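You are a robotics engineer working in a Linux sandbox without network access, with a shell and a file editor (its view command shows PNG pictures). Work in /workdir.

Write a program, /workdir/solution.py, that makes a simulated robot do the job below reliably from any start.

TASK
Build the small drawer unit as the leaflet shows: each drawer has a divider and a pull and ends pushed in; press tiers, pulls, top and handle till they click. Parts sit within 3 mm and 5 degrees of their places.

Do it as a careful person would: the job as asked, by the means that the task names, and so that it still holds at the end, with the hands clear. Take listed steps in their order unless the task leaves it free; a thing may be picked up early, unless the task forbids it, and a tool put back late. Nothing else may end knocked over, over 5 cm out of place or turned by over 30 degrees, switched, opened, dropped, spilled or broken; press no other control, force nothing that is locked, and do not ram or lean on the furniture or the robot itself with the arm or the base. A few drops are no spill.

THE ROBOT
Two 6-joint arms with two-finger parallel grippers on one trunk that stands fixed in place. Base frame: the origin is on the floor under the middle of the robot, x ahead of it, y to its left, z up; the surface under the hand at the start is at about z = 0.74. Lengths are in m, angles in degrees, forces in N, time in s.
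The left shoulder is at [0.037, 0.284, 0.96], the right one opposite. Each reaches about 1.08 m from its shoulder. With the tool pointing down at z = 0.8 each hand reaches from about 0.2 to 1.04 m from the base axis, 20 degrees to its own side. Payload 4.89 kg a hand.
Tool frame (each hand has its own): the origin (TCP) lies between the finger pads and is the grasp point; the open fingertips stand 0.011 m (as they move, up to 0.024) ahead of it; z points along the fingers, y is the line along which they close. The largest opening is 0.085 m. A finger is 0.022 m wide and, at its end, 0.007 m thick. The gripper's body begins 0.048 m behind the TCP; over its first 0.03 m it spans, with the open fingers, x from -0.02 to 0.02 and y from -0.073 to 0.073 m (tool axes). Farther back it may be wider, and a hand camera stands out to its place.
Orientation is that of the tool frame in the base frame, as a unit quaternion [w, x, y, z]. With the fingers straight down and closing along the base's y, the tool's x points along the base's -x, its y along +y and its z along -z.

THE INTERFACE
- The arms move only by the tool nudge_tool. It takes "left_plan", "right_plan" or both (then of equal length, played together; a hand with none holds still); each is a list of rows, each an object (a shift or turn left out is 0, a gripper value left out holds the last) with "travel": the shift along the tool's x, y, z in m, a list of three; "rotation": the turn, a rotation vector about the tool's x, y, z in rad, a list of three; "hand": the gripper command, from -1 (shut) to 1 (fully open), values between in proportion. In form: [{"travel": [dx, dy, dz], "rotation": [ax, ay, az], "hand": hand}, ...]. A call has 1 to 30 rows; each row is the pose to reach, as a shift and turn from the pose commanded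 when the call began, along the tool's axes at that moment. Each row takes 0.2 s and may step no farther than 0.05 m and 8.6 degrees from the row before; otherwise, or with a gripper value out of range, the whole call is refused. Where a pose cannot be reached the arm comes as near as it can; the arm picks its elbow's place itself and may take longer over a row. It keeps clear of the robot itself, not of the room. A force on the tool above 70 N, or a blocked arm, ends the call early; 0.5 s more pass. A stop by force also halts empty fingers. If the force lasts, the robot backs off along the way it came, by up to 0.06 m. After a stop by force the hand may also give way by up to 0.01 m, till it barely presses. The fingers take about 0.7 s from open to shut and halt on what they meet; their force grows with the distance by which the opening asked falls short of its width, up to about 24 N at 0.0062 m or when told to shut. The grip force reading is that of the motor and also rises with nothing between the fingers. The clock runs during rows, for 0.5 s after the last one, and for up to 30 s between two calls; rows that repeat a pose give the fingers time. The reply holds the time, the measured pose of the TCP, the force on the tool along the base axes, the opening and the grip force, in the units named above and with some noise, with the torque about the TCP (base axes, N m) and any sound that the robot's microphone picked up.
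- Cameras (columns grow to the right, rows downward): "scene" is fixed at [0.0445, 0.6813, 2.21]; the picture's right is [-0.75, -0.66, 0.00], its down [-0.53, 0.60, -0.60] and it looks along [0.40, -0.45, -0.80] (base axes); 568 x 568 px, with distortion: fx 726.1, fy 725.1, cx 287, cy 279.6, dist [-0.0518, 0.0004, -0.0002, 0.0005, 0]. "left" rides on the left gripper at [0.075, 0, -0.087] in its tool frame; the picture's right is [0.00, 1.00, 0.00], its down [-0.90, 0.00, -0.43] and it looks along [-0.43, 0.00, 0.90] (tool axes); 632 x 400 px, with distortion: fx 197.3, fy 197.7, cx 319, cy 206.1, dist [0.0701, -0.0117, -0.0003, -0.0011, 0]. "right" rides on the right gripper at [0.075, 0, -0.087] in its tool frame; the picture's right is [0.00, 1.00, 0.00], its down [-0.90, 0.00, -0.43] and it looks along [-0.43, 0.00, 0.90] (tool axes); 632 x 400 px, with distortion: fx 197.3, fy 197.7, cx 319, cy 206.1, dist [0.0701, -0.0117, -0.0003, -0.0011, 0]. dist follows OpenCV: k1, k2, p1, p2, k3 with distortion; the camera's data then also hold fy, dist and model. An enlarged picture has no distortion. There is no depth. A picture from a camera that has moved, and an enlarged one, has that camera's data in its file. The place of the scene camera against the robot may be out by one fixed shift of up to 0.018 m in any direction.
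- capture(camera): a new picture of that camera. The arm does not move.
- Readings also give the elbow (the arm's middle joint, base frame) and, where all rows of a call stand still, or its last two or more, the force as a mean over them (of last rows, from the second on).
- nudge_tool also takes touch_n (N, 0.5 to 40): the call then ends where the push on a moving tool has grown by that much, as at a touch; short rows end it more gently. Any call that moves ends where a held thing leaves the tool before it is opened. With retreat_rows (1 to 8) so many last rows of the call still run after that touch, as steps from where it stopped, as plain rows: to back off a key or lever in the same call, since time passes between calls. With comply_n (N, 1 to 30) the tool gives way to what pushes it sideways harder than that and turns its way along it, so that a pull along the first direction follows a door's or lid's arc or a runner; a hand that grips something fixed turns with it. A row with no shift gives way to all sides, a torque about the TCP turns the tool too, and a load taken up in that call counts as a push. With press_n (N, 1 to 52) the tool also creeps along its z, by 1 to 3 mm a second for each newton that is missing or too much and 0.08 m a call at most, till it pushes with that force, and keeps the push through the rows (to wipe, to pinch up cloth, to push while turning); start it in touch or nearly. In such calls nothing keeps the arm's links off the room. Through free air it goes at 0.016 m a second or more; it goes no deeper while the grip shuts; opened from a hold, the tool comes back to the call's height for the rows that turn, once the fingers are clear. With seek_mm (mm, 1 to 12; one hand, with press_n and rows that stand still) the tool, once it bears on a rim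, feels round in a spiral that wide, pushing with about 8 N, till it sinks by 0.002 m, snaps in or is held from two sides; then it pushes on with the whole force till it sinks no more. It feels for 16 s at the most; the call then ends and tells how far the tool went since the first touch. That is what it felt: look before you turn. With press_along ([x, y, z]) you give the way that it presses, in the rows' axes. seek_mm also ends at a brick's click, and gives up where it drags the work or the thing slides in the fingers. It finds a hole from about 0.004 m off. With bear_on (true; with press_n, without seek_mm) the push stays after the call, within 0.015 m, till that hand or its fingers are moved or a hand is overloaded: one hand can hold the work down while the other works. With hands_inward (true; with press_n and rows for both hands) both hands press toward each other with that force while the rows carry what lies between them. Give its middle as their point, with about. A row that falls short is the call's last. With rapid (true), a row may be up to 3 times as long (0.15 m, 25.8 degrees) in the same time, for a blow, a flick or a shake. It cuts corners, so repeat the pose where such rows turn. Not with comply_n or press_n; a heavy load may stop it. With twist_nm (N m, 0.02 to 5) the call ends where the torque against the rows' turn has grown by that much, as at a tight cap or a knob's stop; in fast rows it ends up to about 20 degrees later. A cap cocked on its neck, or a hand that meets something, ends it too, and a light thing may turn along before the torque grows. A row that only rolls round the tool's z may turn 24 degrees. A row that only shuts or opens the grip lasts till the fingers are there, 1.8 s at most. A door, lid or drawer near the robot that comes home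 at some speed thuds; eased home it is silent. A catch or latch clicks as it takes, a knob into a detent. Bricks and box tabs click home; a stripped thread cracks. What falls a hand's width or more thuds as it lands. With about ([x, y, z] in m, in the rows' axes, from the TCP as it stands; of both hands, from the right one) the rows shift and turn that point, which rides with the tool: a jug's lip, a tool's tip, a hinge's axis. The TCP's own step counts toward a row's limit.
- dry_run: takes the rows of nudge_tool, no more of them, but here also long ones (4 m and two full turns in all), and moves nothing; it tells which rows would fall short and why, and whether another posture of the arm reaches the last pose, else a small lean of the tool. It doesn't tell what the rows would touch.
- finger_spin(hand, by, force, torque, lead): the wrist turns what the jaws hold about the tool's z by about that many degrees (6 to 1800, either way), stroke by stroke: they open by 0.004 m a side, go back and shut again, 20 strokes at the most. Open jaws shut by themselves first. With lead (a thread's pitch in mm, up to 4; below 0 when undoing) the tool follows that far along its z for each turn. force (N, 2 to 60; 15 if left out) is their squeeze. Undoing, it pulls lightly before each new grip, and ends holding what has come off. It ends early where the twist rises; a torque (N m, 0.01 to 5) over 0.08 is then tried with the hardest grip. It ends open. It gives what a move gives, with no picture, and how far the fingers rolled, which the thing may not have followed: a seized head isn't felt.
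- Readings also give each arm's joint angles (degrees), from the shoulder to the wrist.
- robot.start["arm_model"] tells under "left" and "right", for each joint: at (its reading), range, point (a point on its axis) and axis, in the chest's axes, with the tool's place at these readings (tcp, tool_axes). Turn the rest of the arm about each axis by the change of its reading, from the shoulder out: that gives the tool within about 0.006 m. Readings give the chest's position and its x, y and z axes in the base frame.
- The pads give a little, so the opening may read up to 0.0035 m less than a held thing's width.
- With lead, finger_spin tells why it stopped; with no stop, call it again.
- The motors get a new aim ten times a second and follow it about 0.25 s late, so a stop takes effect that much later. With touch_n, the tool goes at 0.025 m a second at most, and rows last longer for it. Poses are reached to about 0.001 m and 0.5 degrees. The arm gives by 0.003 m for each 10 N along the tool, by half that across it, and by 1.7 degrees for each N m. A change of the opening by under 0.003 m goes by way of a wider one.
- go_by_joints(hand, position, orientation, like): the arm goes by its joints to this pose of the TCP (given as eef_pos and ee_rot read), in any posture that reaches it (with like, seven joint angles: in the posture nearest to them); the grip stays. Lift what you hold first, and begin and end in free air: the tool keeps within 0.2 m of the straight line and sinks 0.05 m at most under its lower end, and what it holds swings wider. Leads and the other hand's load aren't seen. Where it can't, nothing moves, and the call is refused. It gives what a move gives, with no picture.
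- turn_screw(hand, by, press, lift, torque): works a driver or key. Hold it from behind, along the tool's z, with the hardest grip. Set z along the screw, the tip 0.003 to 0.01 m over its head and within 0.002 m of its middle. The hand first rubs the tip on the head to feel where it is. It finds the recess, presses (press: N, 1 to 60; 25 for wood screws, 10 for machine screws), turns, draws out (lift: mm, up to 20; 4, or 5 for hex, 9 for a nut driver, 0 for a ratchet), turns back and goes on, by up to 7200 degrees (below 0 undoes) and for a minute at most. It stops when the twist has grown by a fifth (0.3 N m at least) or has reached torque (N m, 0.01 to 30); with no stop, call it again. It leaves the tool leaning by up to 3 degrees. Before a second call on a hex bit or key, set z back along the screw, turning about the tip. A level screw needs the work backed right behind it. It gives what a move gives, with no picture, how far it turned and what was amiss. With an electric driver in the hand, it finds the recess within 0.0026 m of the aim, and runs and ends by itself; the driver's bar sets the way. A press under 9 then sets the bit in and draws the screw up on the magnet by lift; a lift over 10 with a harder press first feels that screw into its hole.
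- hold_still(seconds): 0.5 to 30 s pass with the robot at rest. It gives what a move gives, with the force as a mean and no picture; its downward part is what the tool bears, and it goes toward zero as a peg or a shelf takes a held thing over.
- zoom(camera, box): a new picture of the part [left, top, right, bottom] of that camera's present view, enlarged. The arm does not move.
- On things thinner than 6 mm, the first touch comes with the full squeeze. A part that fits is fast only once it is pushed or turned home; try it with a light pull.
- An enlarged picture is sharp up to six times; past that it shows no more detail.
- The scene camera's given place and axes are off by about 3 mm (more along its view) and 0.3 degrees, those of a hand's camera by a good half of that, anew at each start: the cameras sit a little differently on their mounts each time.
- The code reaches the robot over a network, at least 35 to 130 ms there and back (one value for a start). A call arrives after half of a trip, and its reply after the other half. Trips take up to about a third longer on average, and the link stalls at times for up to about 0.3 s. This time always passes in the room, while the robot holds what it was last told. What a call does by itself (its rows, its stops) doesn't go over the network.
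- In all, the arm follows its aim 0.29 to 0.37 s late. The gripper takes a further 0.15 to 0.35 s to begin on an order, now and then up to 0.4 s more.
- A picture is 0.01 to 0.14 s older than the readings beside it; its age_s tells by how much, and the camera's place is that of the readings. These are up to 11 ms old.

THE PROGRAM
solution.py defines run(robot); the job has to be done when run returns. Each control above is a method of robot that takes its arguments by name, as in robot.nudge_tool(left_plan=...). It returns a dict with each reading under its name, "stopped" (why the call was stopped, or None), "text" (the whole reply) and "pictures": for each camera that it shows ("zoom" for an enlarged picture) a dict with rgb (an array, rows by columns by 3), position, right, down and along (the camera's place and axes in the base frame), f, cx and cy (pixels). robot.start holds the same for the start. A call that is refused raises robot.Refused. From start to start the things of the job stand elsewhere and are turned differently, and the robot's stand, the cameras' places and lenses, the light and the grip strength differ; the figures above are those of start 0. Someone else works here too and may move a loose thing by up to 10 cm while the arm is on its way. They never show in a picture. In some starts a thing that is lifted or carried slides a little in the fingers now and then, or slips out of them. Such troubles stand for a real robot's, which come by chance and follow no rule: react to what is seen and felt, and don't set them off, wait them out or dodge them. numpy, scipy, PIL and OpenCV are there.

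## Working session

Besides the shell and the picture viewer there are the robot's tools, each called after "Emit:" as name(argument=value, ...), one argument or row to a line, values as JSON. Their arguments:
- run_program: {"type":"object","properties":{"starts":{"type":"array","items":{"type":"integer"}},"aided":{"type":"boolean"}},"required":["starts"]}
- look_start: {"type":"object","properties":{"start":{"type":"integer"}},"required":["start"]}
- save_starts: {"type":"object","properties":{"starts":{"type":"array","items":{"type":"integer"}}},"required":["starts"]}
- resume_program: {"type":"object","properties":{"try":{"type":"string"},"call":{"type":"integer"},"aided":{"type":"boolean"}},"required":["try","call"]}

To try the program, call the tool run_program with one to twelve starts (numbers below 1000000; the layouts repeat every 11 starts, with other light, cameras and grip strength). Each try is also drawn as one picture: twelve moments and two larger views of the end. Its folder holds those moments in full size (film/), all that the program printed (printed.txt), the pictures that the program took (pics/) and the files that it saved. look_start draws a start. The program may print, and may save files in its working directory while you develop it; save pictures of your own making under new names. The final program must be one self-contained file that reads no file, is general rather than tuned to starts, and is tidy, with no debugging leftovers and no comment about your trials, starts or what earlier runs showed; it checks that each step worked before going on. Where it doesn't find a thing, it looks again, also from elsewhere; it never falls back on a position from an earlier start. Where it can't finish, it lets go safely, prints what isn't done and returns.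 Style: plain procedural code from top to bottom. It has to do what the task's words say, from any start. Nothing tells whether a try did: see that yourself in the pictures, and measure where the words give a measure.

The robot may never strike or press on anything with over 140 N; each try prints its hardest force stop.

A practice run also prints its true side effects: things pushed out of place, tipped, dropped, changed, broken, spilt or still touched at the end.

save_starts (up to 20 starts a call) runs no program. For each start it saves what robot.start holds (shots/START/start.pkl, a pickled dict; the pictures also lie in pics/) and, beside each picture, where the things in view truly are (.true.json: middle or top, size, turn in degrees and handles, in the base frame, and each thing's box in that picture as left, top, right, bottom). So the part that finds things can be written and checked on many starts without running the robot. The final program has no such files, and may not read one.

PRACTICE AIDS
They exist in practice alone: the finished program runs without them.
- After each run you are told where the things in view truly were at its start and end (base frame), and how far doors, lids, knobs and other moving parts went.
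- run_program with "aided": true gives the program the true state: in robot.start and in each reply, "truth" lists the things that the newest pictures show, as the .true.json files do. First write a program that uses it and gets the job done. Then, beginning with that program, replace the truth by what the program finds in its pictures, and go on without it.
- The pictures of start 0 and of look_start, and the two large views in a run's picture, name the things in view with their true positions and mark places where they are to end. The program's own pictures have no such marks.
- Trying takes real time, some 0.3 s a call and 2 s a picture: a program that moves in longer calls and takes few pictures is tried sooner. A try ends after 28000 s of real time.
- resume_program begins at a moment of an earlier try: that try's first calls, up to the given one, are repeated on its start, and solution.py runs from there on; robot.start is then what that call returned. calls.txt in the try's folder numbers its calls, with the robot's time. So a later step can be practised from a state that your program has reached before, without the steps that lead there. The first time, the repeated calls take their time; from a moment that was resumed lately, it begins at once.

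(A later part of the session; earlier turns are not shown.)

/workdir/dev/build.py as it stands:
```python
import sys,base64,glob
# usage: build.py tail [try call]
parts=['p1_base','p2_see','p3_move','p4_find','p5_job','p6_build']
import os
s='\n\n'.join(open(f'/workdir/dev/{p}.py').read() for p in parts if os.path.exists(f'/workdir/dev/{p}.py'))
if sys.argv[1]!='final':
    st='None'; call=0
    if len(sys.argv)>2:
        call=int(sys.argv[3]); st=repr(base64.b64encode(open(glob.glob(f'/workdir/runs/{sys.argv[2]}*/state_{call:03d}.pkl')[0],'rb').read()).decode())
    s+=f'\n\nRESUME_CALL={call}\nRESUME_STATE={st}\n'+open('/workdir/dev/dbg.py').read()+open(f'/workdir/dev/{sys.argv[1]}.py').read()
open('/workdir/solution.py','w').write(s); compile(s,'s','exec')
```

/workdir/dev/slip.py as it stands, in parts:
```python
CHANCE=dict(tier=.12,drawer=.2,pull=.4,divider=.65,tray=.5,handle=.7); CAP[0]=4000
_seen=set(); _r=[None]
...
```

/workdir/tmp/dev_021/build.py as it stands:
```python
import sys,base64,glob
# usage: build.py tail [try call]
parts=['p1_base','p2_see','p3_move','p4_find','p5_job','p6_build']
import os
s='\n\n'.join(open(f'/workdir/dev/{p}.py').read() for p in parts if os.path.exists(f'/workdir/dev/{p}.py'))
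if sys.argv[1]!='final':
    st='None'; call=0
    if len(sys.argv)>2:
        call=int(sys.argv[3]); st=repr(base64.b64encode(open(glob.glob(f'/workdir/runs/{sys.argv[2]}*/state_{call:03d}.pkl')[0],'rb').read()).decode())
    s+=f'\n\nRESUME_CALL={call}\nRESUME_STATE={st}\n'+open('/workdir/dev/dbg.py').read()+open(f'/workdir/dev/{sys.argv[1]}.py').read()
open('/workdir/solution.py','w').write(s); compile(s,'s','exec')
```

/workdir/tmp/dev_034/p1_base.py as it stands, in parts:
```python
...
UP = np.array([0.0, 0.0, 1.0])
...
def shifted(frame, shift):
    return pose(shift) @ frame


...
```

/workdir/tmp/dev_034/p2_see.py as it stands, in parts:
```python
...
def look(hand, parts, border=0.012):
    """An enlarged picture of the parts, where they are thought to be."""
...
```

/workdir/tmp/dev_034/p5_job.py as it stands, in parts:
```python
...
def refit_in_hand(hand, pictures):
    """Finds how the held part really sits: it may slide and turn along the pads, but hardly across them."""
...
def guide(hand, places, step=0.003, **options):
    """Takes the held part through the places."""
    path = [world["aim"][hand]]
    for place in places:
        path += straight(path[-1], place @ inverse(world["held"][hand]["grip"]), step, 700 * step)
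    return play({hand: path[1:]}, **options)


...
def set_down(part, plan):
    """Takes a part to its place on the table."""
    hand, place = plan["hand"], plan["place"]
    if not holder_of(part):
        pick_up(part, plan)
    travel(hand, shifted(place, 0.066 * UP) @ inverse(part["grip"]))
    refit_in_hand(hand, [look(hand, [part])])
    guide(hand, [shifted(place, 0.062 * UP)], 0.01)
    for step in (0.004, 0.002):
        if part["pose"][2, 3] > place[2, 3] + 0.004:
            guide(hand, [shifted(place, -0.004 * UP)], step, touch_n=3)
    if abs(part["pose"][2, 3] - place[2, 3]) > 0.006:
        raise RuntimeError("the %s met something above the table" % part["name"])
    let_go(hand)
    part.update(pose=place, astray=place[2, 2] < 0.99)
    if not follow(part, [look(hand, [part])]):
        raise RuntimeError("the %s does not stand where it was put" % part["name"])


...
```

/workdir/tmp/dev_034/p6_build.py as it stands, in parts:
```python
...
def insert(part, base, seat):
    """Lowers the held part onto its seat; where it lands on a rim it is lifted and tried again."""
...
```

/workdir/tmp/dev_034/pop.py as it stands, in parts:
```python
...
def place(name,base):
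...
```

```bash
cd /workdir && cat > tmp/ed.py <<'E'
import sys; sys.path.insert(0,'dev'); from sub import *
sub('p5_job.py','''    for step in (0.004, 0.002):
        if part["pose"][2, 3] > place[2, 3] + 0.004:
            guide(hand, [shifted(place, -0.004 * UP)], step, touch_n=3)
''','''    for step in (0.004, 0.002):
        if part["pose"][2, 3] > place[2, 3] + 0.004:
            guide(hand, [shifted(place, -0.004 * UP)], step, touch_n=3)
    if part["pose"][2, 3] > place[2, 3] + 0.006:
        refit_in_hand(hand, [look(hand, [part])])
''')
sub('slip.py',"CHANCE=dict(tier=.12,drawer=.2,pull=.4,divider=.65,tray=.5,handle=.7); CAP[0]=4000","CHANCE=dict(tier=.2,drawer=.25,pull=.3,divider=.35,tray=.45,handle=.55); CAP[0]=3000")
E
python tmp/ed.py && python dev/build.py slip; rm -rf runs/032*/pics
```

```text
(no output)
```

Emit:
run_program(
  starts=[54,55,57,58,61,62,63,64,67,70,71,69],
  aided=true,
)

```text
start 54: the program ran to its end; ended at 936 s after 486 calls; force stops 0; side effects: none; picture: runs/036_start54/film.png
truly, at the start (base frame, m): grey tier middle [0.866, -0.099, 0.765], turned -98.0 degrees; frosted drawer middle [0.69, -0.252, 0.758], turned -84.0 degrees; drawer divider middle [0.83, 0.212, 0.761], turned -95.0 degrees; frosted drawer middle [0.745, -0.392, 0.758], turned -168.0 degrees; drawer divider middle [0.865, 0.209, 0.761], turned -95.0 degrees; frosted drawer middle [0.903, -0.292, 0.758], turned 147.0 degrees; drawer divider middle [0.9, 0.206, 0.761], turned -95.0 degrees; purple tier middle [0.7, 0.127, 0.765], turned 111.0 degrees; yellow tier middle [0.69, -0.045, 0.765], turned 83.0 degrees; top tray middle [0.873, 0.062, 0.748], turned -95.0 degrees; carry handle middle [0.937, 0.203, 0.767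], turned -95.0 degrees; drawer pull middle [0.693, -0.16, 0.749], turned 168.0 degrees; drawer pull middle [0.93, -0.434, 0.749], turned 172.0 degrees; drawer pull middle [1.024, -0.472, 0.749], turned -156.0 degrees; boxwood sprig middle [0.667, 0.387, 0.771], turned -90.0 degrees; boxwood sprig middle [0.721, 0.387, 0.771], turned -90.0 degrees
truly, at the end (base frame, m): grey tier middle [0.731, -0.047, 0.765], turned -90.0 degrees; frosted drawer middle [0.73, -0.047, 0.761], turned -90.0 degrees; drawer divider middle [0.742, -0.047, 0.761], turned -89.0 degrees; frosted drawer middle [0.73, -0.047, 0.805], turned -89.0 degrees; drawer divider middle [0.742, -0.048, 0.849], turned -90.0 degrees; frosted drawer middle [0.73, -0.048, 0.849], turned -90.0 degrees; drawer divider middle [0.742, -0.047, 0.805], turned -89.0 degrees; purple tier middle [0.731, -0.047, 0.809], turned -90.0 degrees; yellow tier middle [0.731, -0.047, 0.853], turned -90.0 degrees; top tray middle [0.731, -0.047, 0.881], turned -90.0 degrees; carry handle middle [0.731, -0.047, 0.897], turned 90.0 degrees; drawer pull middle [0.66, -0.048, 0.859], turned -89.0 degrees; drawer pull middle [0.66, -0.047, 0.77], turned -90.0 degrees; drawer pull middle [0.66, -0.048, 0.814], turned -89.0 degrees; boxwood sprig middle [0.667, 0.387, 0.771], turned -90.0 degrees; yellow grass sprig middle [0.667, 0.453, 0.771], turned -90.0 degrees
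Trouble: the right hand was stopped on its way: the held thing left the tool
Trouble: the left hand was stopped on its way: the held thing left the tool
Trouble: the left hand was stopped on its way: the held thing left the tool
Trouble: the purple tier is not where it was
Trouble: the pull 3 is not where it was
Trouble: the left hand was stopped on its way: the held thing left the tool
Done.

start 55: the program ran to its end; ended at 844 s after 424 calls; force stops 0; side effects: none; picture: runs/036_start55/film.png
truly, at the start (base frame, m): grey tier middle [0.856, -0.133, 0.765], turned 89.0 degrees; frosted drawer middle [0.709, -0.208, 0.758], turned -89.0 degrees; drawer divider middle [0.822, 0.253, 0.761], turned -94.0 degrees; frosted drawer middle [0.731, -0.409, 0.758], turned -36.0 degrees; drawer divider middle [0.857, 0.25, 0.761], turned -94.0 degrees; frosted drawer middle [0.885, -0.324, 0.758], turned 175.0 degrees; drawer divider middle [0.892, 0.248, 0.761], turned -94.0 degrees; purple tier middle [0.699, 0.245, 0.765], turned 116.0 degrees; yellow tier middle [0.687, -0.035, 0.765], turned -18.0 degrees; top tray middle [0.879, 0.099, 0.748], turned 98.0 degrees; carry handle middle [0.929, 0.245, 0.767], turned -94.0 degrees; drawer pull middle [0.955, -0.478, 0.749], turned -18.0 degrees; drawer pull middle [0.968, -0.369, 0.749], turned -72.0 degrees; drawer pull middle [1.016, -0.222, 0.749], turned -178.0 degrees
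truly, at the end (base frame, m): grey tier middle [0.748, -0.025, 0.765], turned -91.0 degrees; frosted drawer middle [0.746, -0.024, 0.761], turned -90.0 degrees; frosted drawer middle [0.747, -0.025, 0.849], turned -91.0 degrees; frosted drawer middle [0.747, -0.024, 0.805], turned -91.0 degrees; purple tier middle [0.748, -0.025, 0.809], turned -91.0 degrees; yellow tier middle [0.748, -0.025, 0.853], turned -91.0 degrees; top tray middle [0.748, -0.025, 0.881], turned 89.0 degrees; carry handle middle [0.748, -0.025, 0.897], turned 90.0 degrees; drawer pull middle [0.676, -0.024, 0.77], turned -90.0 degrees; drawer pull middle [0.677, -0.023, 0.814], turned -91.0 degrees; drawer pull middle [0.677, -0.024, 0.859], turned -91.0 degrees; boxwood sprig middle [0.667, 0.387, 0.771], turned -89.0 degrees; yellow grass sprig middle [0.667, 0.453, 0.771], turned -90.0 degrees; boxwood sprig middle [0.721, 0.387, 0.771], turned -90.0 degrees; purple flower sprig middle [0.721, 0.453, 0.771], turned -90.0 degrees; yellow grass sprig middle [0.775, 0.387, 0.771], turned -90.0 degrees
Trouble: the right hand was stopped on its way: the held thing left the tool
Trouble: the pull 1 could not be lifted
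Trouble: the yellow tier is not where it was
Trouble: the right hand was stopped on its way: stopped in row 16 (right hand): the held thing left
Trouble: the left hand was stopped on its way: stopped in row 8 (left hand): the held thing left th
Done.

start 57: the program ran to its end; ended at 1331 s after 638 calls; force stops 0; side effects: none; picture: runs/036_start57/film.png
truly, at the start (base frame, m): grey tier middle [0.803, -0.102, 0.765], turned 172.0 degrees; frosted drawer middle [0.752, -0.294, 0.758], turned 40.0 degrees; drawer divider middle [0.868, 0.234, 0.761], turned -83.0 degrees; frosted drawer middle [0.752, -0.448, 0.758], turned -74.0 degrees; drawer divider middle [0.903, 0.238, 0.761], turned -83.0 degrees; frosted drawer middle [0.964, -0.106, 0.758], turned 113.0 degrees; drawer divider middle [0.937, 0.242, 0.761], turned -83.0 degrees; purple tier middle [0.748, 0.268, 0.765], turned -168.0 degrees; yellow tier middle [0.778, 0.097, 0.765], turned -86.0 degrees; top tray middle [0.989, 0.061, 0.748], turned -100.0 degrees; carry handle middle [0.974, 0.247, 0.767], turned -83.0 degrees; drawer pull middle [0.879, -0.226, 0.749], turned 53.0 degrees; drawer pull middle [0.96, -0.258, 0.749], turned 125.0 degrees; drawer pull middle [0.866, -0.311, 0.749], turned 149.0 degrees
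truly, at the end (base frame, m): grey tier middle [0.8, -0.047, 0.765], turned -89.0 degrees; frosted drawer middle [0.799, -0.047, 0.805], turned -89.0 degrees; frosted drawer middle [0.799, -0.047, 0.761], turned -89.0 degrees; frosted drawer middle [0.799, -0.048, 0.849], turned -89.0 degrees; drawer divider middle [0.811, -0.047, 0.849], turned -89.0 degrees; purple tier middle [0.8, -0.047, 0.809], turned -89.0 degrees; yellow tier middle [0.8, -0.047, 0.853], turned -89.0 degrees; top tray middle [0.8, -0.047, 0.881], turned -89.0 degrees; carry handle middle [0.8, -0.047, 0.897], turned 91.0 degrees; drawer pull middle [0.729, -0.048, 0.814], turned -89.0 degrees; drawer pull middle [0.729, -0.049, 0.859], turned -89.0 degrees; drawer pull middle [0.729, -0.048, 0.77], turned -89.0 degrees; boxwood sprig middle [0.717, 0.387, 0.771], turned -90.0 degrees; yellow grass sprig middle [0.717, 0.453, 0.771], turned -90.0 degrees; boxwood sprig middle [0.771, 0.387, 0.771], turned -90.0 degrees; purple flower sprig middle [0.771, 0.453, 0.771], turned -90.0 degrees
Trouble: the right hand was stopped on its way: the held thing left the tool
Trouble: the right hand was stopped on its way: the held thing left the tool
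Trouble: the fingers met something on their way to the pull 3
Trouble: the right hand was stopped on its way: the held thing left the tool
Trouble: the right hand was stopped on its way: the held thing left the tool
Trouble: the left hand was stopped on its way: the held thing left the tool
Trouble: the right hand was stopped on its way: the held thing left the tool
Trouble: the drawer 3 could not be lifted
Trouble: the left hand was stopped on its way: the held thing left the tool
Done.

start 58: the program ran to its end; ended at 1138 s after 562 calls; force stops 0; side effects: none; picture: runs/036_start58/film.png
truly, at the start (base frame, m): grey tier middle [0.873, -0.079, 0.765], turned -99.0 degrees; frosted drawer middle [0.692, -0.123, 0.758], turned 155.0 degrees; drawer divider middle [0.822, 0.212, 0.761], turned -89.0 degrees; frosted drawer middle [0.879, -0.437, 0.758], turned 74.0 degrees; drawer divider middle [0.857, 0.213, 0.761], turned -89.0 degrees; frosted drawer middle [0.855, -0.293, 0.758], turned 87.0 degrees; drawer divider middle [0.892, 0.213, 0.761], turned -89.0 degrees; purple tier middle [0.71, 0.241, 0.765], turned 5.0 degrees; yellow tier middle [0.671, 0.056, 0.765], turned -15.0 degrees; top tray middle [0.852, 0.082, 0.748], turned 92.0 degrees; carry handle middle [0.929, 0.214, 0.767], turned -89.0 degrees; drawer pull middle [0.703, -0.417, 0.749], turned -56.0 degrees; drawer pull middle [0.726, -0.344, 0.749], turned -167.0 degrees; drawer pull middle [0.991, -0.318, 0.749], turned -114.0 degrees; boxwood sprig middle [0.667, 0.387, 0.771], turned -90.0 degrees
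truly, at the end (base frame, m): grey tier middle [0.71, 0.028, 0.765], turned -89.0 degrees; frosted drawer middle [0.708, 0.028, 0.761], turned -89.0 degrees; drawer divider middle [0.72, 0.028, 0.849], turned 90.0 degrees; frosted drawer middle [0.709, 0.029, 0.805], turned -89.0 degrees; drawer divider middle [0.721, 0.028, 0.805], turned -89.0 degrees; frosted drawer middle [0.708, 0.028, 0.849], turned -90.0 degrees; drawer divider middle [0.72, 0.028, 0.761], turned -89.0 degrees; purple tier middle [0.71, 0.028, 0.809], turned -89.0 degrees; yellow tier middle [0.71, 0.028, 0.853], turned -89.0 degrees; top tray middle [0.71, 0.028, 0.881], turned 91.0 degrees; carry handle middle [0.71, 0.028, 0.897], turned -89.0 degrees; drawer pull middle [0.638, 0.027, 0.859], turned -89.0 degrees; drawer pull middle [0.639, 0.027, 0.77], turned -89.0 degrees; drawer pull middle [0.639, 0.028, 0.814], turned -89.0 degrees; boxwood sprig middle [0.667, 0.387, 0.771], turned -90.0 degrees; yellow grass sprig middle [0.667, 0.453, 0.771], turned -90.0 degrees
Trouble: the drawer 2 is not where it was
Trouble: the right hand was stopped on its way: the held thing left the tool
Trouble: the right hand was stopped on its way: the held thing left the tool
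Trouble: the right hand was stopped on its way: the held thing left the tool
Trouble: the right hand was stopped on its way: the held thing left the tool
Trouble: the left hand was stopped on its way: the held thing left the tool
Trouble: the left hand was stopped on its way: the held thing left the tool
Done.

start 61: the program ran to its end; ended at 1377 s after 623 calls; force stops 0; side effects: none; picture: runs/036_start61/film.png
truly, at the start (base frame, m): grey tier middle [0.883, -0.127, 0.765], turned -99.0 degrees; frosted drawer middle [0.708, -0.289, 0.758], turned -81.0 degrees; drawer divider middle [0.838, 0.203, 0.761], turned -80.0 degrees; frosted drawer middle [0.851, -0.435, 0.758], turned 81.0 degrees; drawer divider middle [0.873, 0.209, 0.761], turned -80.0 degrees; frosted drawer middle [0.923, -0.285, 0.758], turned -93.0 degrees; drawer divider middle [0.907, 0.215, 0.761], turned -80.0 degrees; purple tier middle [0.715, 0.07, 0.765], turned 73.0 degrees; yellow tier middle [0.702, -0.115, 0.765], turned 61.0 degrees; top tray middle [0.953, 0.031, 0.748], turned -95.0 degrees; carry handle middle [0.944, 0.221, 0.767], turned -80.0 degrees; drawer pull middle [0.996, -0.368, 0.749], turned 169.0 degrees; drawer pull middle [0.722, -0.445, 0.749], turned -28.0 degrees; drawer pull middle [0.661, -0.384, 0.749], turned 141.0 degrees
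truly, at the end (base frame, m): grey tier middle [0.745, 0.036, 0.765], turned -91.0 degrees; frosted drawer middle [0.744, 0.035, 0.805], turned -90.0 degrees; frosted drawer middle [0.744, 0.036, 0.849], turned -90.0 degrees; frosted drawer middle [0.744, 0.036, 0.761], turned -91.0 degrees; purple tier middle [0.745, 0.036, 0.809], turned -90.0 degrees; yellow tier middle [0.745, 0.036, 0.853], turned -90.0 degrees; top tray middle [0.745, 0.036, 0.881], turned -90.0 degrees; carry handle middle [0.692, 0.027, 0.891], turned -90.0 degrees; drawer pull middle [0.674, 0.036, 0.859], turned -90.0 degrees; drawer pull middle [0.674, 0.037, 0.77], turned -91.0 degrees; drawer pull middle [0.674, 0.036, 0.814], turned -91.0 degrees; boxwood sprig middle [0.667, 0.387, 0.771], turned -90.0 degrees; yellow grass sprig middle [0.667, 0.453, 0.771], turned -90.0 degrees; boxwood sprig middle [0.721, 0.387, 0.771], turned -90.0 degrees; purple flower sprig middle [0.721, 0.453, 0.771], turned -90.0 degrees; yellow grass sprig middle [0.775, 0.387, 0.771], turned -90.0 degrees
Trouble: the left hand was stopped on its way: the held thing left the tool
Trouble: the divider 3 is not seen after shifting it
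Trouble: the right hand was stopped on its way: the held thing left the tool
Trouble: the left hand was stopped on its way: the held thing left the tool
Trouble: the fingers did not close on the handle
Trouble: no handle is to be seen
Trouble: no handle is to be seen
Trouble: no handle is to be seen
Trouble: no handle is to be seen
Not done: handle, pushing the drawers in

start 62: the program ran to its end; ended at 1140 s after 543 calls; force stops 0; side effects: none; picture: runs/036_start62/film.png
truly, at the start (base frame, m): grey tier middle [0.867, -0.141, 0.765], turned -90.0 degrees; frosted drawer middle [0.702, -0.116, 0.758], turned 92.0 degrees; drawer divider middle [0.866, 0.196, 0.761], turned -75.0 degrees; frosted drawer middle [0.699, -0.423, 0.758], turned -100.0 degrees; drawer divider middle [0.9, 0.205, 0.761], turned -75.0 degrees; frosted drawer middle [0.872, -0.3, 0.758], turned 84.0 degrees; drawer divider middle [0.934, 0.215, 0.761], turned -75.0 degrees; purple tier middle [0.709, 0.197, 0.765], turned -94.0 degrees; yellow tier middle [0.728, 0.04, 0.765], turned -86.0 degrees; top tray middle [0.908, 0.035, 0.748], turned 32.0 degrees; carry handle middle [0.969, 0.224, 0.767], turned -75.0 degrees; drawer pull middle [0.921, -0.389, 0.749], turned -170.0 degrees; drawer pull middle [0.715, -0.331, 0.749], turned -167.0 degrees; drawer pull middle [1.001, -0.217, 0.749], turned -104.0 degrees; yellow grass sprig middle [0.667, 0.453, 0.771], turned -90.0 degrees; thumb nut middle [0.667, 0.62, 0.75], turned 180.0 degrees
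truly, at the end (base frame, m): grey tier middle [0.749, 0.005, 0.765], turned -90.0 degrees; frosted drawer middle [0.747, 0.006, 0.805], turned -90.0 degrees; frosted drawer middle [0.746, 0.005, 0.761], turned -89.0 degrees; frosted drawer middle [0.746, 0.005, 0.849], turned -90.0 degrees; purple tier middle [0.749, 0.005, 0.809], turned -90.0 degrees; yellow tier middle [0.749, 0.005, 0.853], turned -90.0 degrees; top tray middle [0.749, 0.005, 0.881], turned -90.0 degrees; carry handle middle [0.823, 0.047, 0.746], turned -65.0 degrees; drawer pull middle [0.677, 0.005, 0.77], turned -89.0 degrees; drawer pull middle [0.677, 0.005, 0.814], turned -89.0 degrees; drawer pull middle [0.677, 0.004, 0.859], turned -89.0 degrees; boxwood sprig middle [0.667, 0.387, 0.771], turned -90.0 degrees; yellow grass sprig middle [0.667, 0.453, 0.771], turned -90.0 degrees; boxwood sprig middle [0.721, 0.387, 0.771], turned -90.0 degrees; purple flower sprig middle [0.721, 0.453, 0.771], turned -90.0 degrees; yellow grass sprig middle [0.775, 0.387, 0.771], turned -90.0 degrees
Trouble: the right hand was stopped on its way: the held thing left the tool
Trouble: the right hand was stopped on its way: the held thing left the tool
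Trouble: the left hand was stopped on its way: the held thing left the tool
Trouble: the left hand was stopped on its way: the held thing left the tool
Trouble: the left hand was stopped on its way: the held thing left the tool
Trouble: no free way for the left hand
Trouble: no free way for the left hand
Trouble: no free way for the left hand
Trouble: no free way for the left hand
Trouble: no free way for the left hand
Not done: handle, pushing the drawers in

start 63: the program ran to its end; ended at 1053 s after 537 calls; force stops 0; side effects: tier pull3 on the floor; picture: runs/036_start63/film.png
truly, at the start (base frame, m): grey tier middle [0.896, -0.17, 0.765], turned -91.0 degrees; frosted drawer middle [0.737, -0.243, 0.758], turned 80.0 degrees; drawer divider middle [0.865, 0.135, 0.761], turned -99.0 degrees; frosted drawer middle [0.713, -0.485, 0.758], turned 174.0 degrees; drawer divider middle [0.9, 0.13, 0.761], turned -99.0 degrees; frosted drawer middle [0.952, -0.324, 0.758], turned 8.0 degrees; drawer divider middle [0.934, 0.124, 0.761], turned -99.0 degrees; purple tier middle [0.742, 0.206, 0.765], turned 113.0 degrees; yellow tier middle [0.754, -0.026, 0.765], turned 80.0 degrees; top tray middle [1.015, -0.015, 0.748], turned -5.0 degrees; carry handle middle [0.971, 0.119, 0.767], turned -99.0 degrees; drawer pull middle [0.875, -0.47, 0.749], turned 69.0 degrees; drawer pull middle [0.886, -0.524, 0.749], turned -125.0 degrees; drawer pull middle [0.85, -0.368, 0.749], turned 53.0 degrees; boxwood sprig middle [0.717, 0.337, 0.771], turned -90.0 degrees; boxwood sprig middle [0.771, 0.337, 0.771], turned -90.0 degrees
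truly, at the end (base frame, m): grey tier middle [0.799, 0.0, 0.765], turned -90.0 degrees; frosted drawer middle [0.797, 0.0, 0.805], turned -90.0 degrees; drawer divider middle [0.809, 0.0, 0.761], turned -90.0 degrees; frosted drawer middle [0.797, 0.0, 0.761], turned -90.0 degrees; drawer divider middle [0.81, 0.001, 0.805], turned -90.0 degrees; frosted drawer middle [0.797, 0.0, 0.849], turned -90.0 degrees; drawer divider middle [0.809, 0.0, 0.849], turned -90.0 degrees; purple tier middle [0.799, 0.0, 0.809], turned -90.0 degrees; yellow tier middle [0.799, 0.0, 0.853], turned -90.0 degrees; top tray middle [0.799, 0.0, 0.881], turned 90.0 degrees; carry handle middle [0.799, 0.0, 0.897], turned -90.0 degrees; drawer pull middle [0.727, 0.0, 0.77], turned -90.0 degrees; drawer pull middle [0.728, 0.0, 0.814], turned -90.0 degrees; drawer pull middle [0.919, 0.492, 0.009], turned -39.0 degrees; yellow grass sprig middle [0.717, 0.403, 0.771], turned -90.0 degrees; boxwood sprig middle [0.717, 0.337, 0.771], turned -90.0 degrees
Trouble: the right hand was stopped on its way: the held thing left the tool
Trouble: the left hand was stopped on its way: the held thing left the tool
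Trouble: the right hand was stopped on its way: the held thing left the tool
Trouble: the right hand was stopped on its way: the held thing left the tool
Trouble: no pull is to be seen
Trouble: no pull is to be seen
Trouble: no pull is to be seen
Trouble: the left hand was stopped on its way: the held thing left the tool
Done.

start 64: the program ran to its end; ended at 933 s after 474 calls; force stops 0; side effects: none; picture: runs/036_start64/film.png
truly, at the start (base frame, m): grey tier middle [0.873, -0.124, 0.765], turned -85.0 degrees; frosted drawer middle [0.668, -0.256, 0.758], turned 174.0 degrees; drawer divider middle [0.81, 0.227, 0.761], turned -79.0 degrees; frosted drawer middle [0.775, -0.413, 0.758], turned -114.0 degrees; drawer divider middle [0.844, 0.233, 0.761], turned -79.0 degrees; frosted drawer middle [0.947, -0.266, 0.758], turned -93.0 degrees; drawer divider middle [0.879, 0.24, 0.761], turned -79.0 degrees; purple tier middle [0.678, 0.179, 0.765], turned 26.0 degrees; yellow tier middle [0.688, -0.097, 0.765], turned 4.0 degrees; top tray middle [0.867, 0.05, 0.748], turned -151.0 degrees; carry handle middle [0.924, 0.238, 0.776], turned -100.0 degrees; drawer pull middle [1.123, -0.372, 0.749], turned 34.0 degrees; drawer pull middle [0.972, -0.399, 0.749], turned 47.0 degrees; drawer pull middle [0.844, -0.3, 0.749], turned -72.0 degrees; boxwood sprig middle [0.667, 0.387, 0.771], turned -90.0 degrees; boxwood sprig middle [0.721, 0.387, 0.771], turned -90.0 degrees
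truly, at the end (base frame, m): grey tier middle [0.739, -0.045, 0.765], turned -91.0 degrees; frosted drawer middle [0.737, -0.045, 0.849], turned -91.0 degrees; drawer divider middle [0.75, -0.044, 0.761], turned -91.0 degrees; frosted drawer middle [0.738, -0.045, 0.805], turned -90.0 degrees; drawer divider middle [0.75, -0.045, 0.805], turned -91.0 degrees; frosted drawer middle [0.738, -0.045, 0.761], turned -91.0 degrees; drawer divider middle [0.749, -0.044, 0.849], turned -91.0 degrees; purple tier middle [0.739, -0.045, 0.809], turned -91.0 degrees; yellow tier middle [0.739, -0.045, 0.853], turned -91.0 degrees; top tray middle [0.739, -0.045, 0.881], turned -91.0 degrees; carry handle middle [0.739, -0.045, 0.897], turned 89.0 degrees; drawer pull middle [0.668, -0.044, 0.859], turned -90.0 degrees; drawer pull middle [0.668, -0.044, 0.814], turned -90.0 degrees; drawer pull middle [0.668, -0.044, 0.77], turned -91.0 degrees; boxwood sprig middle [0.667, 0.387, 0.771], turned -90.0 degrees; yellow grass sprig middle [0.667, 0.453, 0.771], turned -90.0 degrees
Trouble: the left hand was stopped on its way: the held thing left the tool
Trouble: the left hand was stopped on its way: the held thing left the tool
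Trouble: the right hand was stopped on its way: the held thing left the tool
Trouble: the left hand was stopped on its way: the held thing left the tool
Trouble: the left hand was stopped on its way: the held thing left the tool
Done.

start 67: the program ran to its end; ended at 764 s after 373 calls; force stops 0; side effects: none; picture: runs/036_start67/film.png
truly, at the start (base frame, m): grey tier middle [0.909, -0.116, 0.765], turned -79.0 degrees; frosted drawer middle [0.718, -0.18, 0.758], turned -161.0 degrees; drawer divider middle [0.855, 0.232, 0.761], turned -76.0 degrees; frosted drawer middle [0.71, -0.41, 0.758], turned 78.0 degrees; drawer divider middle [0.889, 0.24, 0.761], turned -76.0 degrees; frosted drawer middle [0.934, -0.249, 0.758], turned -87.0 degrees; drawer divider middle [0.923, 0.248, 0.761], turned -76.0 degrees; purple tier middle [0.719, 0.232, 0.765], turned -53.0 degrees; yellow tier middle [0.711, 0.025, 0.765], turned -32.0 degrees; top tray middle [0.908, 0.062, 0.748], turned 25.0 degrees; carry handle middle [0.959, 0.257, 0.767], turned -76.0 degrees; drawer pull middle [0.923, -0.394, 0.749], turned 91.0 degrees; drawer pull middle [0.863, -0.436, 0.749], turned 165.0 degrees; drawer pull middle [0.991, -0.393, 0.749], turned -9.0 degrees; boxwood sprig middle [0.667, 0.387, 0.771], turned -90.0 degrees; boxwood sprig middle [0.721, 0.387, 0.771], turned -90.0 degrees
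truly, at the end (base frame, m): grey tier middle [0.75, -0.023, 0.765], turned -91.0 degrees; frosted drawer middle [0.749, -0.023, 0.849], turned -91.0 degrees; drawer divider middle [0.761, -0.023, 0.805], turned -91.0 degrees; frosted drawer middle [0.749, -0.023, 0.805], turned -91.0 degrees; drawer divider middle [0.761, -0.023, 0.761], turned -91.0 degrees; frosted drawer middle [0.749, -0.023, 0.761], turned -91.0 degrees; drawer divider middle [0.762, -0.023, 0.849], turned -91.0 degrees; purple tier middle [0.75, -0.023, 0.809], turned -91.0 degrees; yellow tier middle [0.75, -0.023, 0.853], turned -91.0 degrees; top tray middle [0.75, -0.023, 0.881], turned 89.0 degrees; carry handle middle [0.75, -0.023, 0.897], turned -91.0 degrees; drawer pull middle [0.679, -0.022, 0.814], turned -90.0 degrees; drawer pull middle [0.679, -0.023, 0.77], turned -91.0 degrees; drawer pull middle [0.679, -0.023, 0.859], turned -91.0 degrees; boxwood sprig middle [0.667, 0.387, 0.771], turned -90.0 degrees; yellow grass sprig middle [0.667, 0.453, 0.771], turned -90.0 degrees
Trouble: the right hand was stopped on its way: the held thing left the tool
Done.

start 70: the program ran to its end; ended at 1173 s after 582 calls; force stops 0; side effects: none; picture: runs/036_start70/film.png
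truly, at the start (base frame, m): grey tier middle [0.915, -0.142, 0.765], turned -105.0 degrees; frosted drawer middle [0.705, -0.255, 0.758], turned -28.0 degrees; drawer divider middle [0.867, 0.235, 0.761], turned -105.0 degrees; frosted drawer middle [0.777, -0.422, 0.758], turned -6.0 degrees; drawer divider middle [0.901, 0.226, 0.761], turned -105.0 degrees; frosted drawer middle [0.916, -0.283, 0.758], turned -86.0 degrees; drawer divider middle [0.935, 0.217, 0.761], turned -105.0 degrees; purple tier middle [0.698, 0.131, 0.765], turned -22.0 degrees; yellow tier middle [0.692, -0.075, 0.765], turned 39.0 degrees; top tray middle [0.895, 0.028, 0.748], turned 173.0 degrees; carry handle middle [0.981, 0.221, 0.776], turned -136.0 degrees; drawer pull middle [1.066, -0.31, 0.749], turned -92.0 degrees; drawer pull middle [0.898, -0.396, 0.749], turned 56.0 degrees; drawer pull middle [0.664, -0.466, 0.749], turned -36.0 degrees; boxwood sprig middle [0.667, 0.387, 0.771], turned -90.0 degrees; boxwood sprig middle [0.721, 0.387, 0.771], turned -90.0 degrees
truly, at the end (base frame, m): grey tier middle [0.737, -0.115, 0.765], turned -102.0 degrees; frosted drawer middle [0.736, -0.115, 0.805], turned -102.0 degrees; drawer divider middle [0.747, -0.117, 0.805], turned -102.0 degrees; frosted drawer middle [0.736, -0.115, 0.849], turned -102.0 degrees; drawer divider middle [0.748, -0.117, 0.761], turned -102.0 degrees; frosted drawer middle [0.736, -0.115, 0.761], turned -102.0 degrees; drawer divider middle [0.747, -0.117, 0.849], turned -102.0 degrees; purple tier middle [0.737, -0.115, 0.809], turned -102.0 degrees; yellow tier middle [0.737, -0.115, 0.853], turned -102.0 degrees; top tray middle [0.737, -0.115, 0.881], turned -102.0 degrees; carry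 handle middle [0.737, -0.115, 0.897], turned 78.0 degrees; drawer pull middle [0.667, -0.1, 0.814], turned -102.0 degrees; drawer pull middle [0.667, -0.1, 0.859], turned -102.0 degrees; drawer pull middle [0.668, -0.1, 0.77], turned -102.0 degrees; boxwood sprig middle [0.667, 0.387, 0.771], turned -90.0 degrees; yellow grass sprig middle [0.667, 0.453, 0.771], turned -90.0 degrees
Trouble: the right hand was stopped on its way: the held thing left the tool
Trouble: the left hand was stopped on its way: the held thing left the tool
Trouble: the left hand was stopped on its way: stopped in row 3 (left hand): the held thing left th
Trouble: the right hand was stopped on its way: the held thing left the tool
Trouble: the right hand was stopped on its way: the held thing left the tool
Trouble: the right hand was stopped on its way: the held thing left the tool
Trouble: the fingers met something on their way to the pull 3
Trouble: the left hand was stopped on its way: the held thing left the tool
Trouble: the left hand was stopped on its way: the held thing left the tool
Done.

start 71: the program ran to its end; ended at 1295 s after 677 calls; force stops 0; side effects: none; picture: runs/036_start71/film.png
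truly, at the start (base frame, m): grey tier middle [0.701, -0.099, 0.765], turned -75.0 degrees; frosted drawer middle [0.689, -0.264, 0.758], turned -91.0 degrees; drawer divider middle [0.841, 0.255, 0.761], turned -109.0 degrees; frosted drawer middle [0.73, -0.409, 0.758], turned -93.0 degrees; drawer divider middle [0.874, 0.243, 0.761], turned -109.0 degrees; frosted drawer middle [0.922, -0.136, 0.758], turned -104.0 degrees; drawer divider middle [0.907, 0.232, 0.761], turned -109.0 degrees; purple tier middle [0.702, 0.262, 0.765], turned 124.0 degrees; yellow tier middle [0.711, 0.077, 0.765], turned -88.0 degrees; top tray middle [0.917, 0.053, 0.748], turned 27.0 degrees; carry handle middle [0.942, 0.22, 0.767], turned -109.0 degrees; drawer pull middle [0.857, -0.347, 0.749], turned -113.0 degrees; drawer pull middle [0.986, -0.263, 0.749], turned 68.0 degrees; drawer pull middle [0.897, -0.283, 0.749], turned -148.0 degrees; boxwood sprig middle [0.667, 0.387, 0.771], turned -90.0 degrees; boxwood sprig middle [0.721, 0.387, 0.771], turned -90.0 degrees
truly, at the end (base frame, m): grey tier middle [0.748, -0.06, 0.765], turned -91.0 degrees; frosted drawer middle [0.747, -0.059, 0.761], turned -91.0 degrees; drawer divider middle [0.759, -0.06, 0.805], turned -91.0 degrees; frosted drawer middle [0.747, -0.06, 0.805], turned -91.0 degrees; drawer divider middle [0.759, -0.059, 0.849], turned -91.0 degrees; frosted drawer middle [0.747, -0.059, 0.849], turned -91.0 degrees; drawer divider middle [0.759, -0.059, 0.761], turned -91.0 degrees; purple tier middle [0.748, -0.06, 0.809], turned -91.0 degrees; yellow tier middle [0.748, -0.06, 0.853], turned -91.0 degrees; top tray middle [0.748, -0.06, 0.881], turned 89.0 degrees; carry handle middle [0.748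, -0.06, 0.897], turned -91.0 degrees; drawer pull middle [0.677, -0.058, 0.814], turned -91.0 degrees; drawer pull middle [0.677, -0.058, 0.859], turned -91.0 degrees; drawer pull middle [0.677, -0.058, 0.77], turned -91.0 degrees; boxwood sprig middle [0.667, 0.387, 0.771], turned -90.0 degrees; yellow grass sprig middle [0.667, 0.453, 0.771], turned -90.0 degrees
Trouble: the right hand was stopped on its way: the held thing left the tool
Trouble: the right hand was stopped on its way: the held thing left the tool
Trouble: the pull 1 does not go onto its seat
Trouble: the pull 1 does not go onto its seat
Trouble: the left hand was stopped on its way: the held thing left the tool
Trouble: the left hand was stopped on its way: the held thing left the tool
Trouble: the left hand was stopped on its way: the held thing left the tool
Done.

start 69: the program ran to its end; ended at 881 s after 461 calls; force stops 0; side effects: none; picture: runs/036_start69/film.png
truly, at the start (base frame, m): grey tier middle [0.873, -0.08, 0.765], turned -99.0 degrees; frosted drawer middle [0.692, -0.124, 0.758], turned 155.0 degrees; drawer divider middle [0.822, 0.212, 0.761], turned -89.0 degrees; frosted drawer middle [0.879, -0.438, 0.758], turned 74.0 degrees; drawer divider middle [0.857, 0.212, 0.761], turned -89.0 degrees; frosted drawer middle [0.855, -0.294, 0.758], turned 87.0 degrees; drawer divider middle [0.892, 0.213, 0.761], turned -89.0 degrees; purple tier middle [0.71, 0.24, 0.765], turned 5.0 degrees; yellow tier middle [0.671, 0.056, 0.765], turned -15.0 degrees; top tray middle [0.852, 0.081, 0.748], turned 92.0 degrees; carry handle middle [0.929, 0.214, 0.767], turned -89.0 degrees; drawer pull middle [0.703, -0.417, 0.749], turned -56.0 degrees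; drawer pull middle [0.726, -0.344, 0.749], turned -167.0 degrees; drawer pull middle [0.991, -0.318, 0.749], turned -114.0 degrees; boxwood sprig middle [0.667, 0.387, 0.771], turned -90.0 degrees; boxwood sprig middle [0.721, 0.387, 0.771], turned -90.0 degrees
truly, at the end (base frame, m): grey tier middle [0.699, 0.074, 0.765], turned -100.0 degrees; frosted drawer middle [0.698, 0.074, 0.761], turned -100.0 degrees; drawer divider middle [0.71, 0.072, 0.805], turned -99.0 degrees; frosted drawer middle [0.698, 0.074, 0.849], turned -99.0 degrees; drawer divider middle [0.71, 0.073, 0.849], turned -99.0 degrees; frosted drawer middle [0.698, 0.074, 0.805], turned -100.0 degrees; drawer divider middle [0.71, 0.071, 0.761], turned -100.0 degrees; purple tier middle [0.699, 0.074, 0.809], turned -100.0 degrees; yellow tier middle [0.699, 0.074, 0.853], turned -100.0 degrees; top tray middle [0.699, 0.074, 0.881], turned 80.0 degrees; carry handle middle [0.699, 0.074, 0.897], turned -100.0 degrees; drawer pull middle [0.703, -0.417, 0.749], turned -56.0 degrees; drawer pull middle [0.629, 0.085, 0.77], turned -100.0 degrees; drawer pull middle [0.63, 0.086, 0.814], turned -101.0 degrees; boxwood sprig middle [0.667, 0.387, 0.771], turned -90.0 degrees; yellow grass sprig middle [0.667, 0.453, 0.771], turned -90.0 degrees
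Trouble: the left hand was stopped on its way: the held thing left the tool
Trouble: the right hand was stopped on its way: the held thing left the tool
Trouble: the right hand was stopped on its way: the held thing left the tool
Trouble: no pull is to be seen
Trouble: no pull is to be seen
Trouble: no pull is to be seen
Trouble: no pull is to be seen
Trouble: the left hand was stopped on its way: the held thing left the tool
Done.
```

```bash
cd /workdir; grep -c DROP runs/036*/log.txt | tr '\n' ' '; echo; grep -n "survey \[\|hunt\|DROP\|Trouble\|pick_up ('pull\|best pull" runs/036_start69/log.txt | sed "s/('\(grey\|purple\|yellow\|top\|drawer\|rack\|handle\)[^)]*), //g" | cut -c1-200 | head -60; sed -n '/^def list_parts/,/^def paint/p;/^def look_around/,$p' dev/p4_find.py
```

```text
runs/036_start54/log.txt:4 runs/036_start55/log.txt:1 runs/036_start57/log.txt:7 runs/036_start58/log.txt:6 runs/036_start61/log.txt:3 runs/036_start62/log.txt:5 runs/036_start63/log.txt:5 runs/036_start64/log.txt:5 runs/036_start67/log.txt:1 runs/036_start69/log.txt:4 runs/036_start70/log.txt:7 runs/036_start71/log.txt:5 
15:  best pull 1 12 q0.57
16:  best pull 2 12 q0.54
17:  best pull 3 12 q0.56
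23:<< survey [('pull 1', [990.0, -318.0, 740.0, -114]), ('pull 2', [726.0, -344.0, 740.0, -166]), ('pull 3', [990.0, -318.0, 740.0, -114]), ('handle', [930.0, 211.0, 747.0, -89])]
34:  best pull 1 1 q0.55
35:  best pull 2 1 q0.57
36:  best pull 3 1 q0.56
48:PRINT DROP yellow tier 12
52:PRINT Trouble: the left hand was stopped on its way: the held thing left the tool
74:  best pull 1 1 q0.63
75:  best pull 2 1 q0.54
76:  best pull 3 1 q0.65
82:<< survey [('pull 1', [991.0, -319.0, 739.0, -114]), ('pull 2', [726.0, -345.0, 739.0, -166]), ('pull 3', [991.0, -319.0, 739.0, -114]), ('handle', [929.0, 214.0, 746.0, -89])]
83:== state 44 hunt yellow tier real 220
84:>> hunt yellow tier
97:<< hunt ([1019.8, 329.4, 763.7], 'up', [0.01, -0.0, 1.0], 'yaw', 59, 'TRUE', [([1018.0, 328.0, 765.0], 59.0, 0)])
166:>> pick_up ('pull 2', 'right', 'tilt', 0, 'w', 24.0, [0.0, 0.0, 27.0], 0.2)
251:PRINT DROP drawer 3 20
255:PRINT Trouble: the right hand was stopped on its way: the held thing left the tool
275:  best pull 1 1 q0.62
276:  best pull 3 1 q0.61
282:<< survey [('pull 1', [991.0, -318.0, 739.0, -114]), ('pull 3', [991.0, -318.0, 739.0, -115]), ('handle', [930.0, 213.0, 746.0, -89])]
283:== state 166 hunt drawer 3 real 616
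284:>> hunt drawer 3
297:<< hunt ([687.5, -32.4, 757.9], 'up', [-0.01, -0.0, 1.0], 'yaw', -110, 'TRUE', [([688.0, -33.0, 758.0], -110.0, 0)])
330:>> pick_up ('pull 3', 'right', 'tilt', 25, 'w', 24.0, [10.0, -0.0, 28.0], 2.2)
336:PRINT DROP pull 3 0
340:PRINT Trouble: the right hand was stopped on its way: the held thing left the tool
360:  best pull 1 1 q0.01
363:  best pull 1 12 q0.57
366:<< survey [('pull 1', [987.0, -296.0, 739.0, -119]), ('pull 3', None), ('handle', [930.0, 214.0, 746.0, -89])]
367:== state 215 hunt pull 3 real 812
368:>> hunt pull 3
370:<< hunt None
373:>> pick_up ('pull 1', 'right', 'tilt', 20, 'w', 24.0, [8.0, -0.0, 29.0], 1.9)
500:PRINT Trouble: no pull is to be seen
521:<< survey [('pull 3', None), ('handle', [929.0, 213.0, 746.0, -89])]
522:== state 307 hunt pull 3 real 1091
523:>> hunt pull 3
525:<< hunt None
528:PRINT Trouble: no pull is to be seen
548:<< survey [('pull 3', None), ('handle', [930.0, 213.0, 746.0, -89])]
549:== state 321 hunt pull 3 real 1118
550:>> hunt pull 3
552:<< hunt None
555:PRINT Trouble: no pull is to be seen
575:<< survey [('pull 3', None), ('handle', [929.0, 213.0, 746.0, -89])]
576:== state 335 hunt pull 3 real 1145
577:>> hunt pull 3
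579:<< hunt None
582:PRINT Trouble: no pull is to be seen
602:<< survey [('pull 3', None), ('handle', [929.0, 213.0, 746.0, -89])]
603:== state 349 hunt pull 3 real 1174
604:>> hunt pull 3
606:<< hunt None
672:PRINT DROP handle 0
676:PRINT Trouble: the left hand was stopped on its way: the held thing left the tool
694:<< survey [('handle', None)]
695:== state 409 hunt handle real 1341
696:>> hunt handle
def list_parts():
    for colour in ("grey", "yellow", "purple"):
        new_part(colour + " tier", "tier", colour)
    new_part("top tray", "tray", "white")
    for kind, colour in (("drawer", "white"), ("pull", "teal")):
        for number in (1, 2, 3):
            new_part("%s %d" % (kind, number), kind, colour)
    rack = new_part("rack", "rack", "wood")
    for slot in range(3):
        mount(new_part("divider %d" % (slot + 1), "divider", "grey"), rack, pose((0, 0.035 * slot, 0.006)))
    new_part("handle", "handle", "grey")


def overview(stops):
    """Both hands take a picture at each stop."""
    pictures = []
    for x, left_y, right_y, height, yaw, tilt in stops:
        goals = {hand: pose((x, y, world["table"] + height), tool_axes(yaw * SIDE[hand], tilt))
                 for hand, y in zip(HANDS, (left_y, right_y))}
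        paths = {hand: sweep(hand, world["aim"][hand], goal) for hand, goal in goals.items()}
        if play({hand: path + path[-1:] for hand, path in paths.items()}) and world["reply"]["stopped"]:
            raise RuntimeError("the hands were stopped during the survey")
        for hand in HANDS:
            lens = world["lens"][hand]
            pictures.append(snap(hand, (lens["cx"] - 190, 0, lens["cx"] + 190, 240)))
    return pictures


def find(part, pictures):
    """Looks for an upright part, with all that rests on it."""
    rack, last = named("rack"), part["last"]
    if part["placed"]:
        top = max((copy for copy in with_riders(part, np.eye(4)) if copy["kind"] in HOLLOW),
                  key=lambda copy: copy["pose"][2, 3])
        tops = proposals(top, pictures, world["table"] + top["pose"][2, 3], (last[:3, 3], 0.15), 8)
        poses = [min((place @ pose(axes=turn(UP, yaw)) @ inverse(top["pose"]) for yaw in (0, 180)),
                     key=lambda each: apart(last, each)[1]) for place in tops]
    elif part["kind"] == "handle" and rack["pose"] is not None:
        holes = rack["pose"] @ pose((0, 0.107, 0.007))
        poses = [holes] + proposals(part, pictures, world["table"] + 0.016, (holes[:3, 3], 0.06), 8)
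    else:
        poses = proposals(part, pictures, world["table"], ((0.9, 0.0), 1.0), 12)
    place, quality = best_pose(part, pictures, poses)
    if quality > 0.2:
        put(part, place)


def confirm(part, pictures):
    """Checks that a part, and what lies loose on it, is about where it was; if not, it is lost."""
    place, quality = best_pose(part, pictures, [part["pose"]])
    if quality < 0.2:
        return lose(part)
    put(part, place)
    if part["base"] is not None:
        part["seat"] = inverse(part["base"]["pose"]) @ place


# ------------------------------------------------------------- fallen parts

LOOK_ALIKES = ({"white", "grey"}, {"hand", "grey"}, {"hand", "white"}, {"wood", "yellow"})


def paint(image, picture, frame, boxes, value):
def look_around(part, spot):
    """Pictures of a spot from four sides."""
    marker, pictures = dict(part, pose=pose(spot - part["shape"]["middle"])), []
    for _ in range(4):
        options = [(viewpoint(hand, [marker], pictures), hand) for hand in HANDS]
        if any(view for view, _ in options):
            (_, tool), hand = min((option for option in options if option[0]), key=lambda option: option[0][0])
            travel(hand, tool)
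            pictures.append(look(hand, [marker], 0.045))
    return pictures


def is_well_seen(part, place, pictures):
    """Whether the pictures show a place from unlike sides, and a divider there not just by its edge."""
    rays = np.array([camera_of(picture)[:3, 3] - place[:3, 3] for picture in pictures])
    rays /= np.linalg.norm(rays, axis=1, keepdims=True)
    return (rays @ rays.T).min() < 0.53 and (part["kind"] != "divider" or np.abs(rays @ place[:3, 1]).max() > 0.3)


def recognise(part, spot, pictures, far_views):
    """Notes how the part lies, and in which other part if any, if the pictures show it near the spot."""
    views = [dict(evidence(picture, part), edges=new_edges(picture, part)) for picture in pictures]
    spot = next((each for each in likely_spots(part, views + far_views) if np.linalg.norm(each - spot) < 0.08), spot)
    place, result = fit_freely(part, pictures, match_colour(part, views, spot))
    if (not is_sound(result, 0.52) or not is_well_seen(part, place, pictures)
            or not -0.012 < gap_to_all(carry(place, part["shape"]["skin"]), part).min() < 0.006
            or likeness(part, views, place[None, :3, :3], carry(place, [part["shape"]["middle"]])) < 0.7):
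        return
    if part["kind"] == "divider":
        middle, face = carry(place, part["shape"]["middle"]), place[:3, 1] * np.sign(place[2, 1])
        if face[2] > np.cos(np.radians(4)):
            place = spun(place, middle, np.cross(face, UP), np.degrees(1))
        if place[2, 2] < 0:
            place = spun(place, middle, place[:3, 0], 180)
    part["astray"] = True
    put(part, place)
    for other in sorted(others_than(part), key=lambda other: other["pose"][2, 3]):
        inside = np.abs(carry(inverse(other["pose"]), centre_of(part))[:2]) < 0.9 * other["shape"]["high"][:2]
        if other["kind"] in HOLLOW and inside.all() and other["pose"][2, 3] < centre_of(part)[2] - 0.002:
            mount(part, other, inverse(other["pose"]) @ place)


def hunt(part, pictures):
    """Looks closely wherever a missing part's colour shows; the part may lie in any way."""
    far_views = [evidence(picture, part) for picture in pictures]
    for spot in likely_spots(part, far_views, part["searched"]):
        recognise(part, spot, look_around(part, spot), far_views)
        if part["pose"] is not None:
            break
        part["searched"].append(spot)


def survey():
    """Finds out where every part is, looking from more places if one is missing. Returns the pictures."""
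    pictures = overview(SURVEYS[0])
    if not world["tint"]:
        learn_table_tint(pictures)
        outline_table(pictures)
    for part in mounted_on(None):
        if part["pose"] is not None and not holder_of(part):
            confirm(part, pictures)
    for stops in ([], SURVEYS[1]):
        missing = [part for part in mounted_on(None) if part["pose"] is None and not part["astray"]]
        pictures += overview(stops) if missing else []
        for part in missing:
            find(part, pictures)
    for part in mounted_on(None):
        if part["placed"] and part["pose"] is None:
            put(part, part["last"])
    for part in others_than():
        if part["base"] is not None and not part["placed"]:
            confirm(part, pictures)
    return pictures
```

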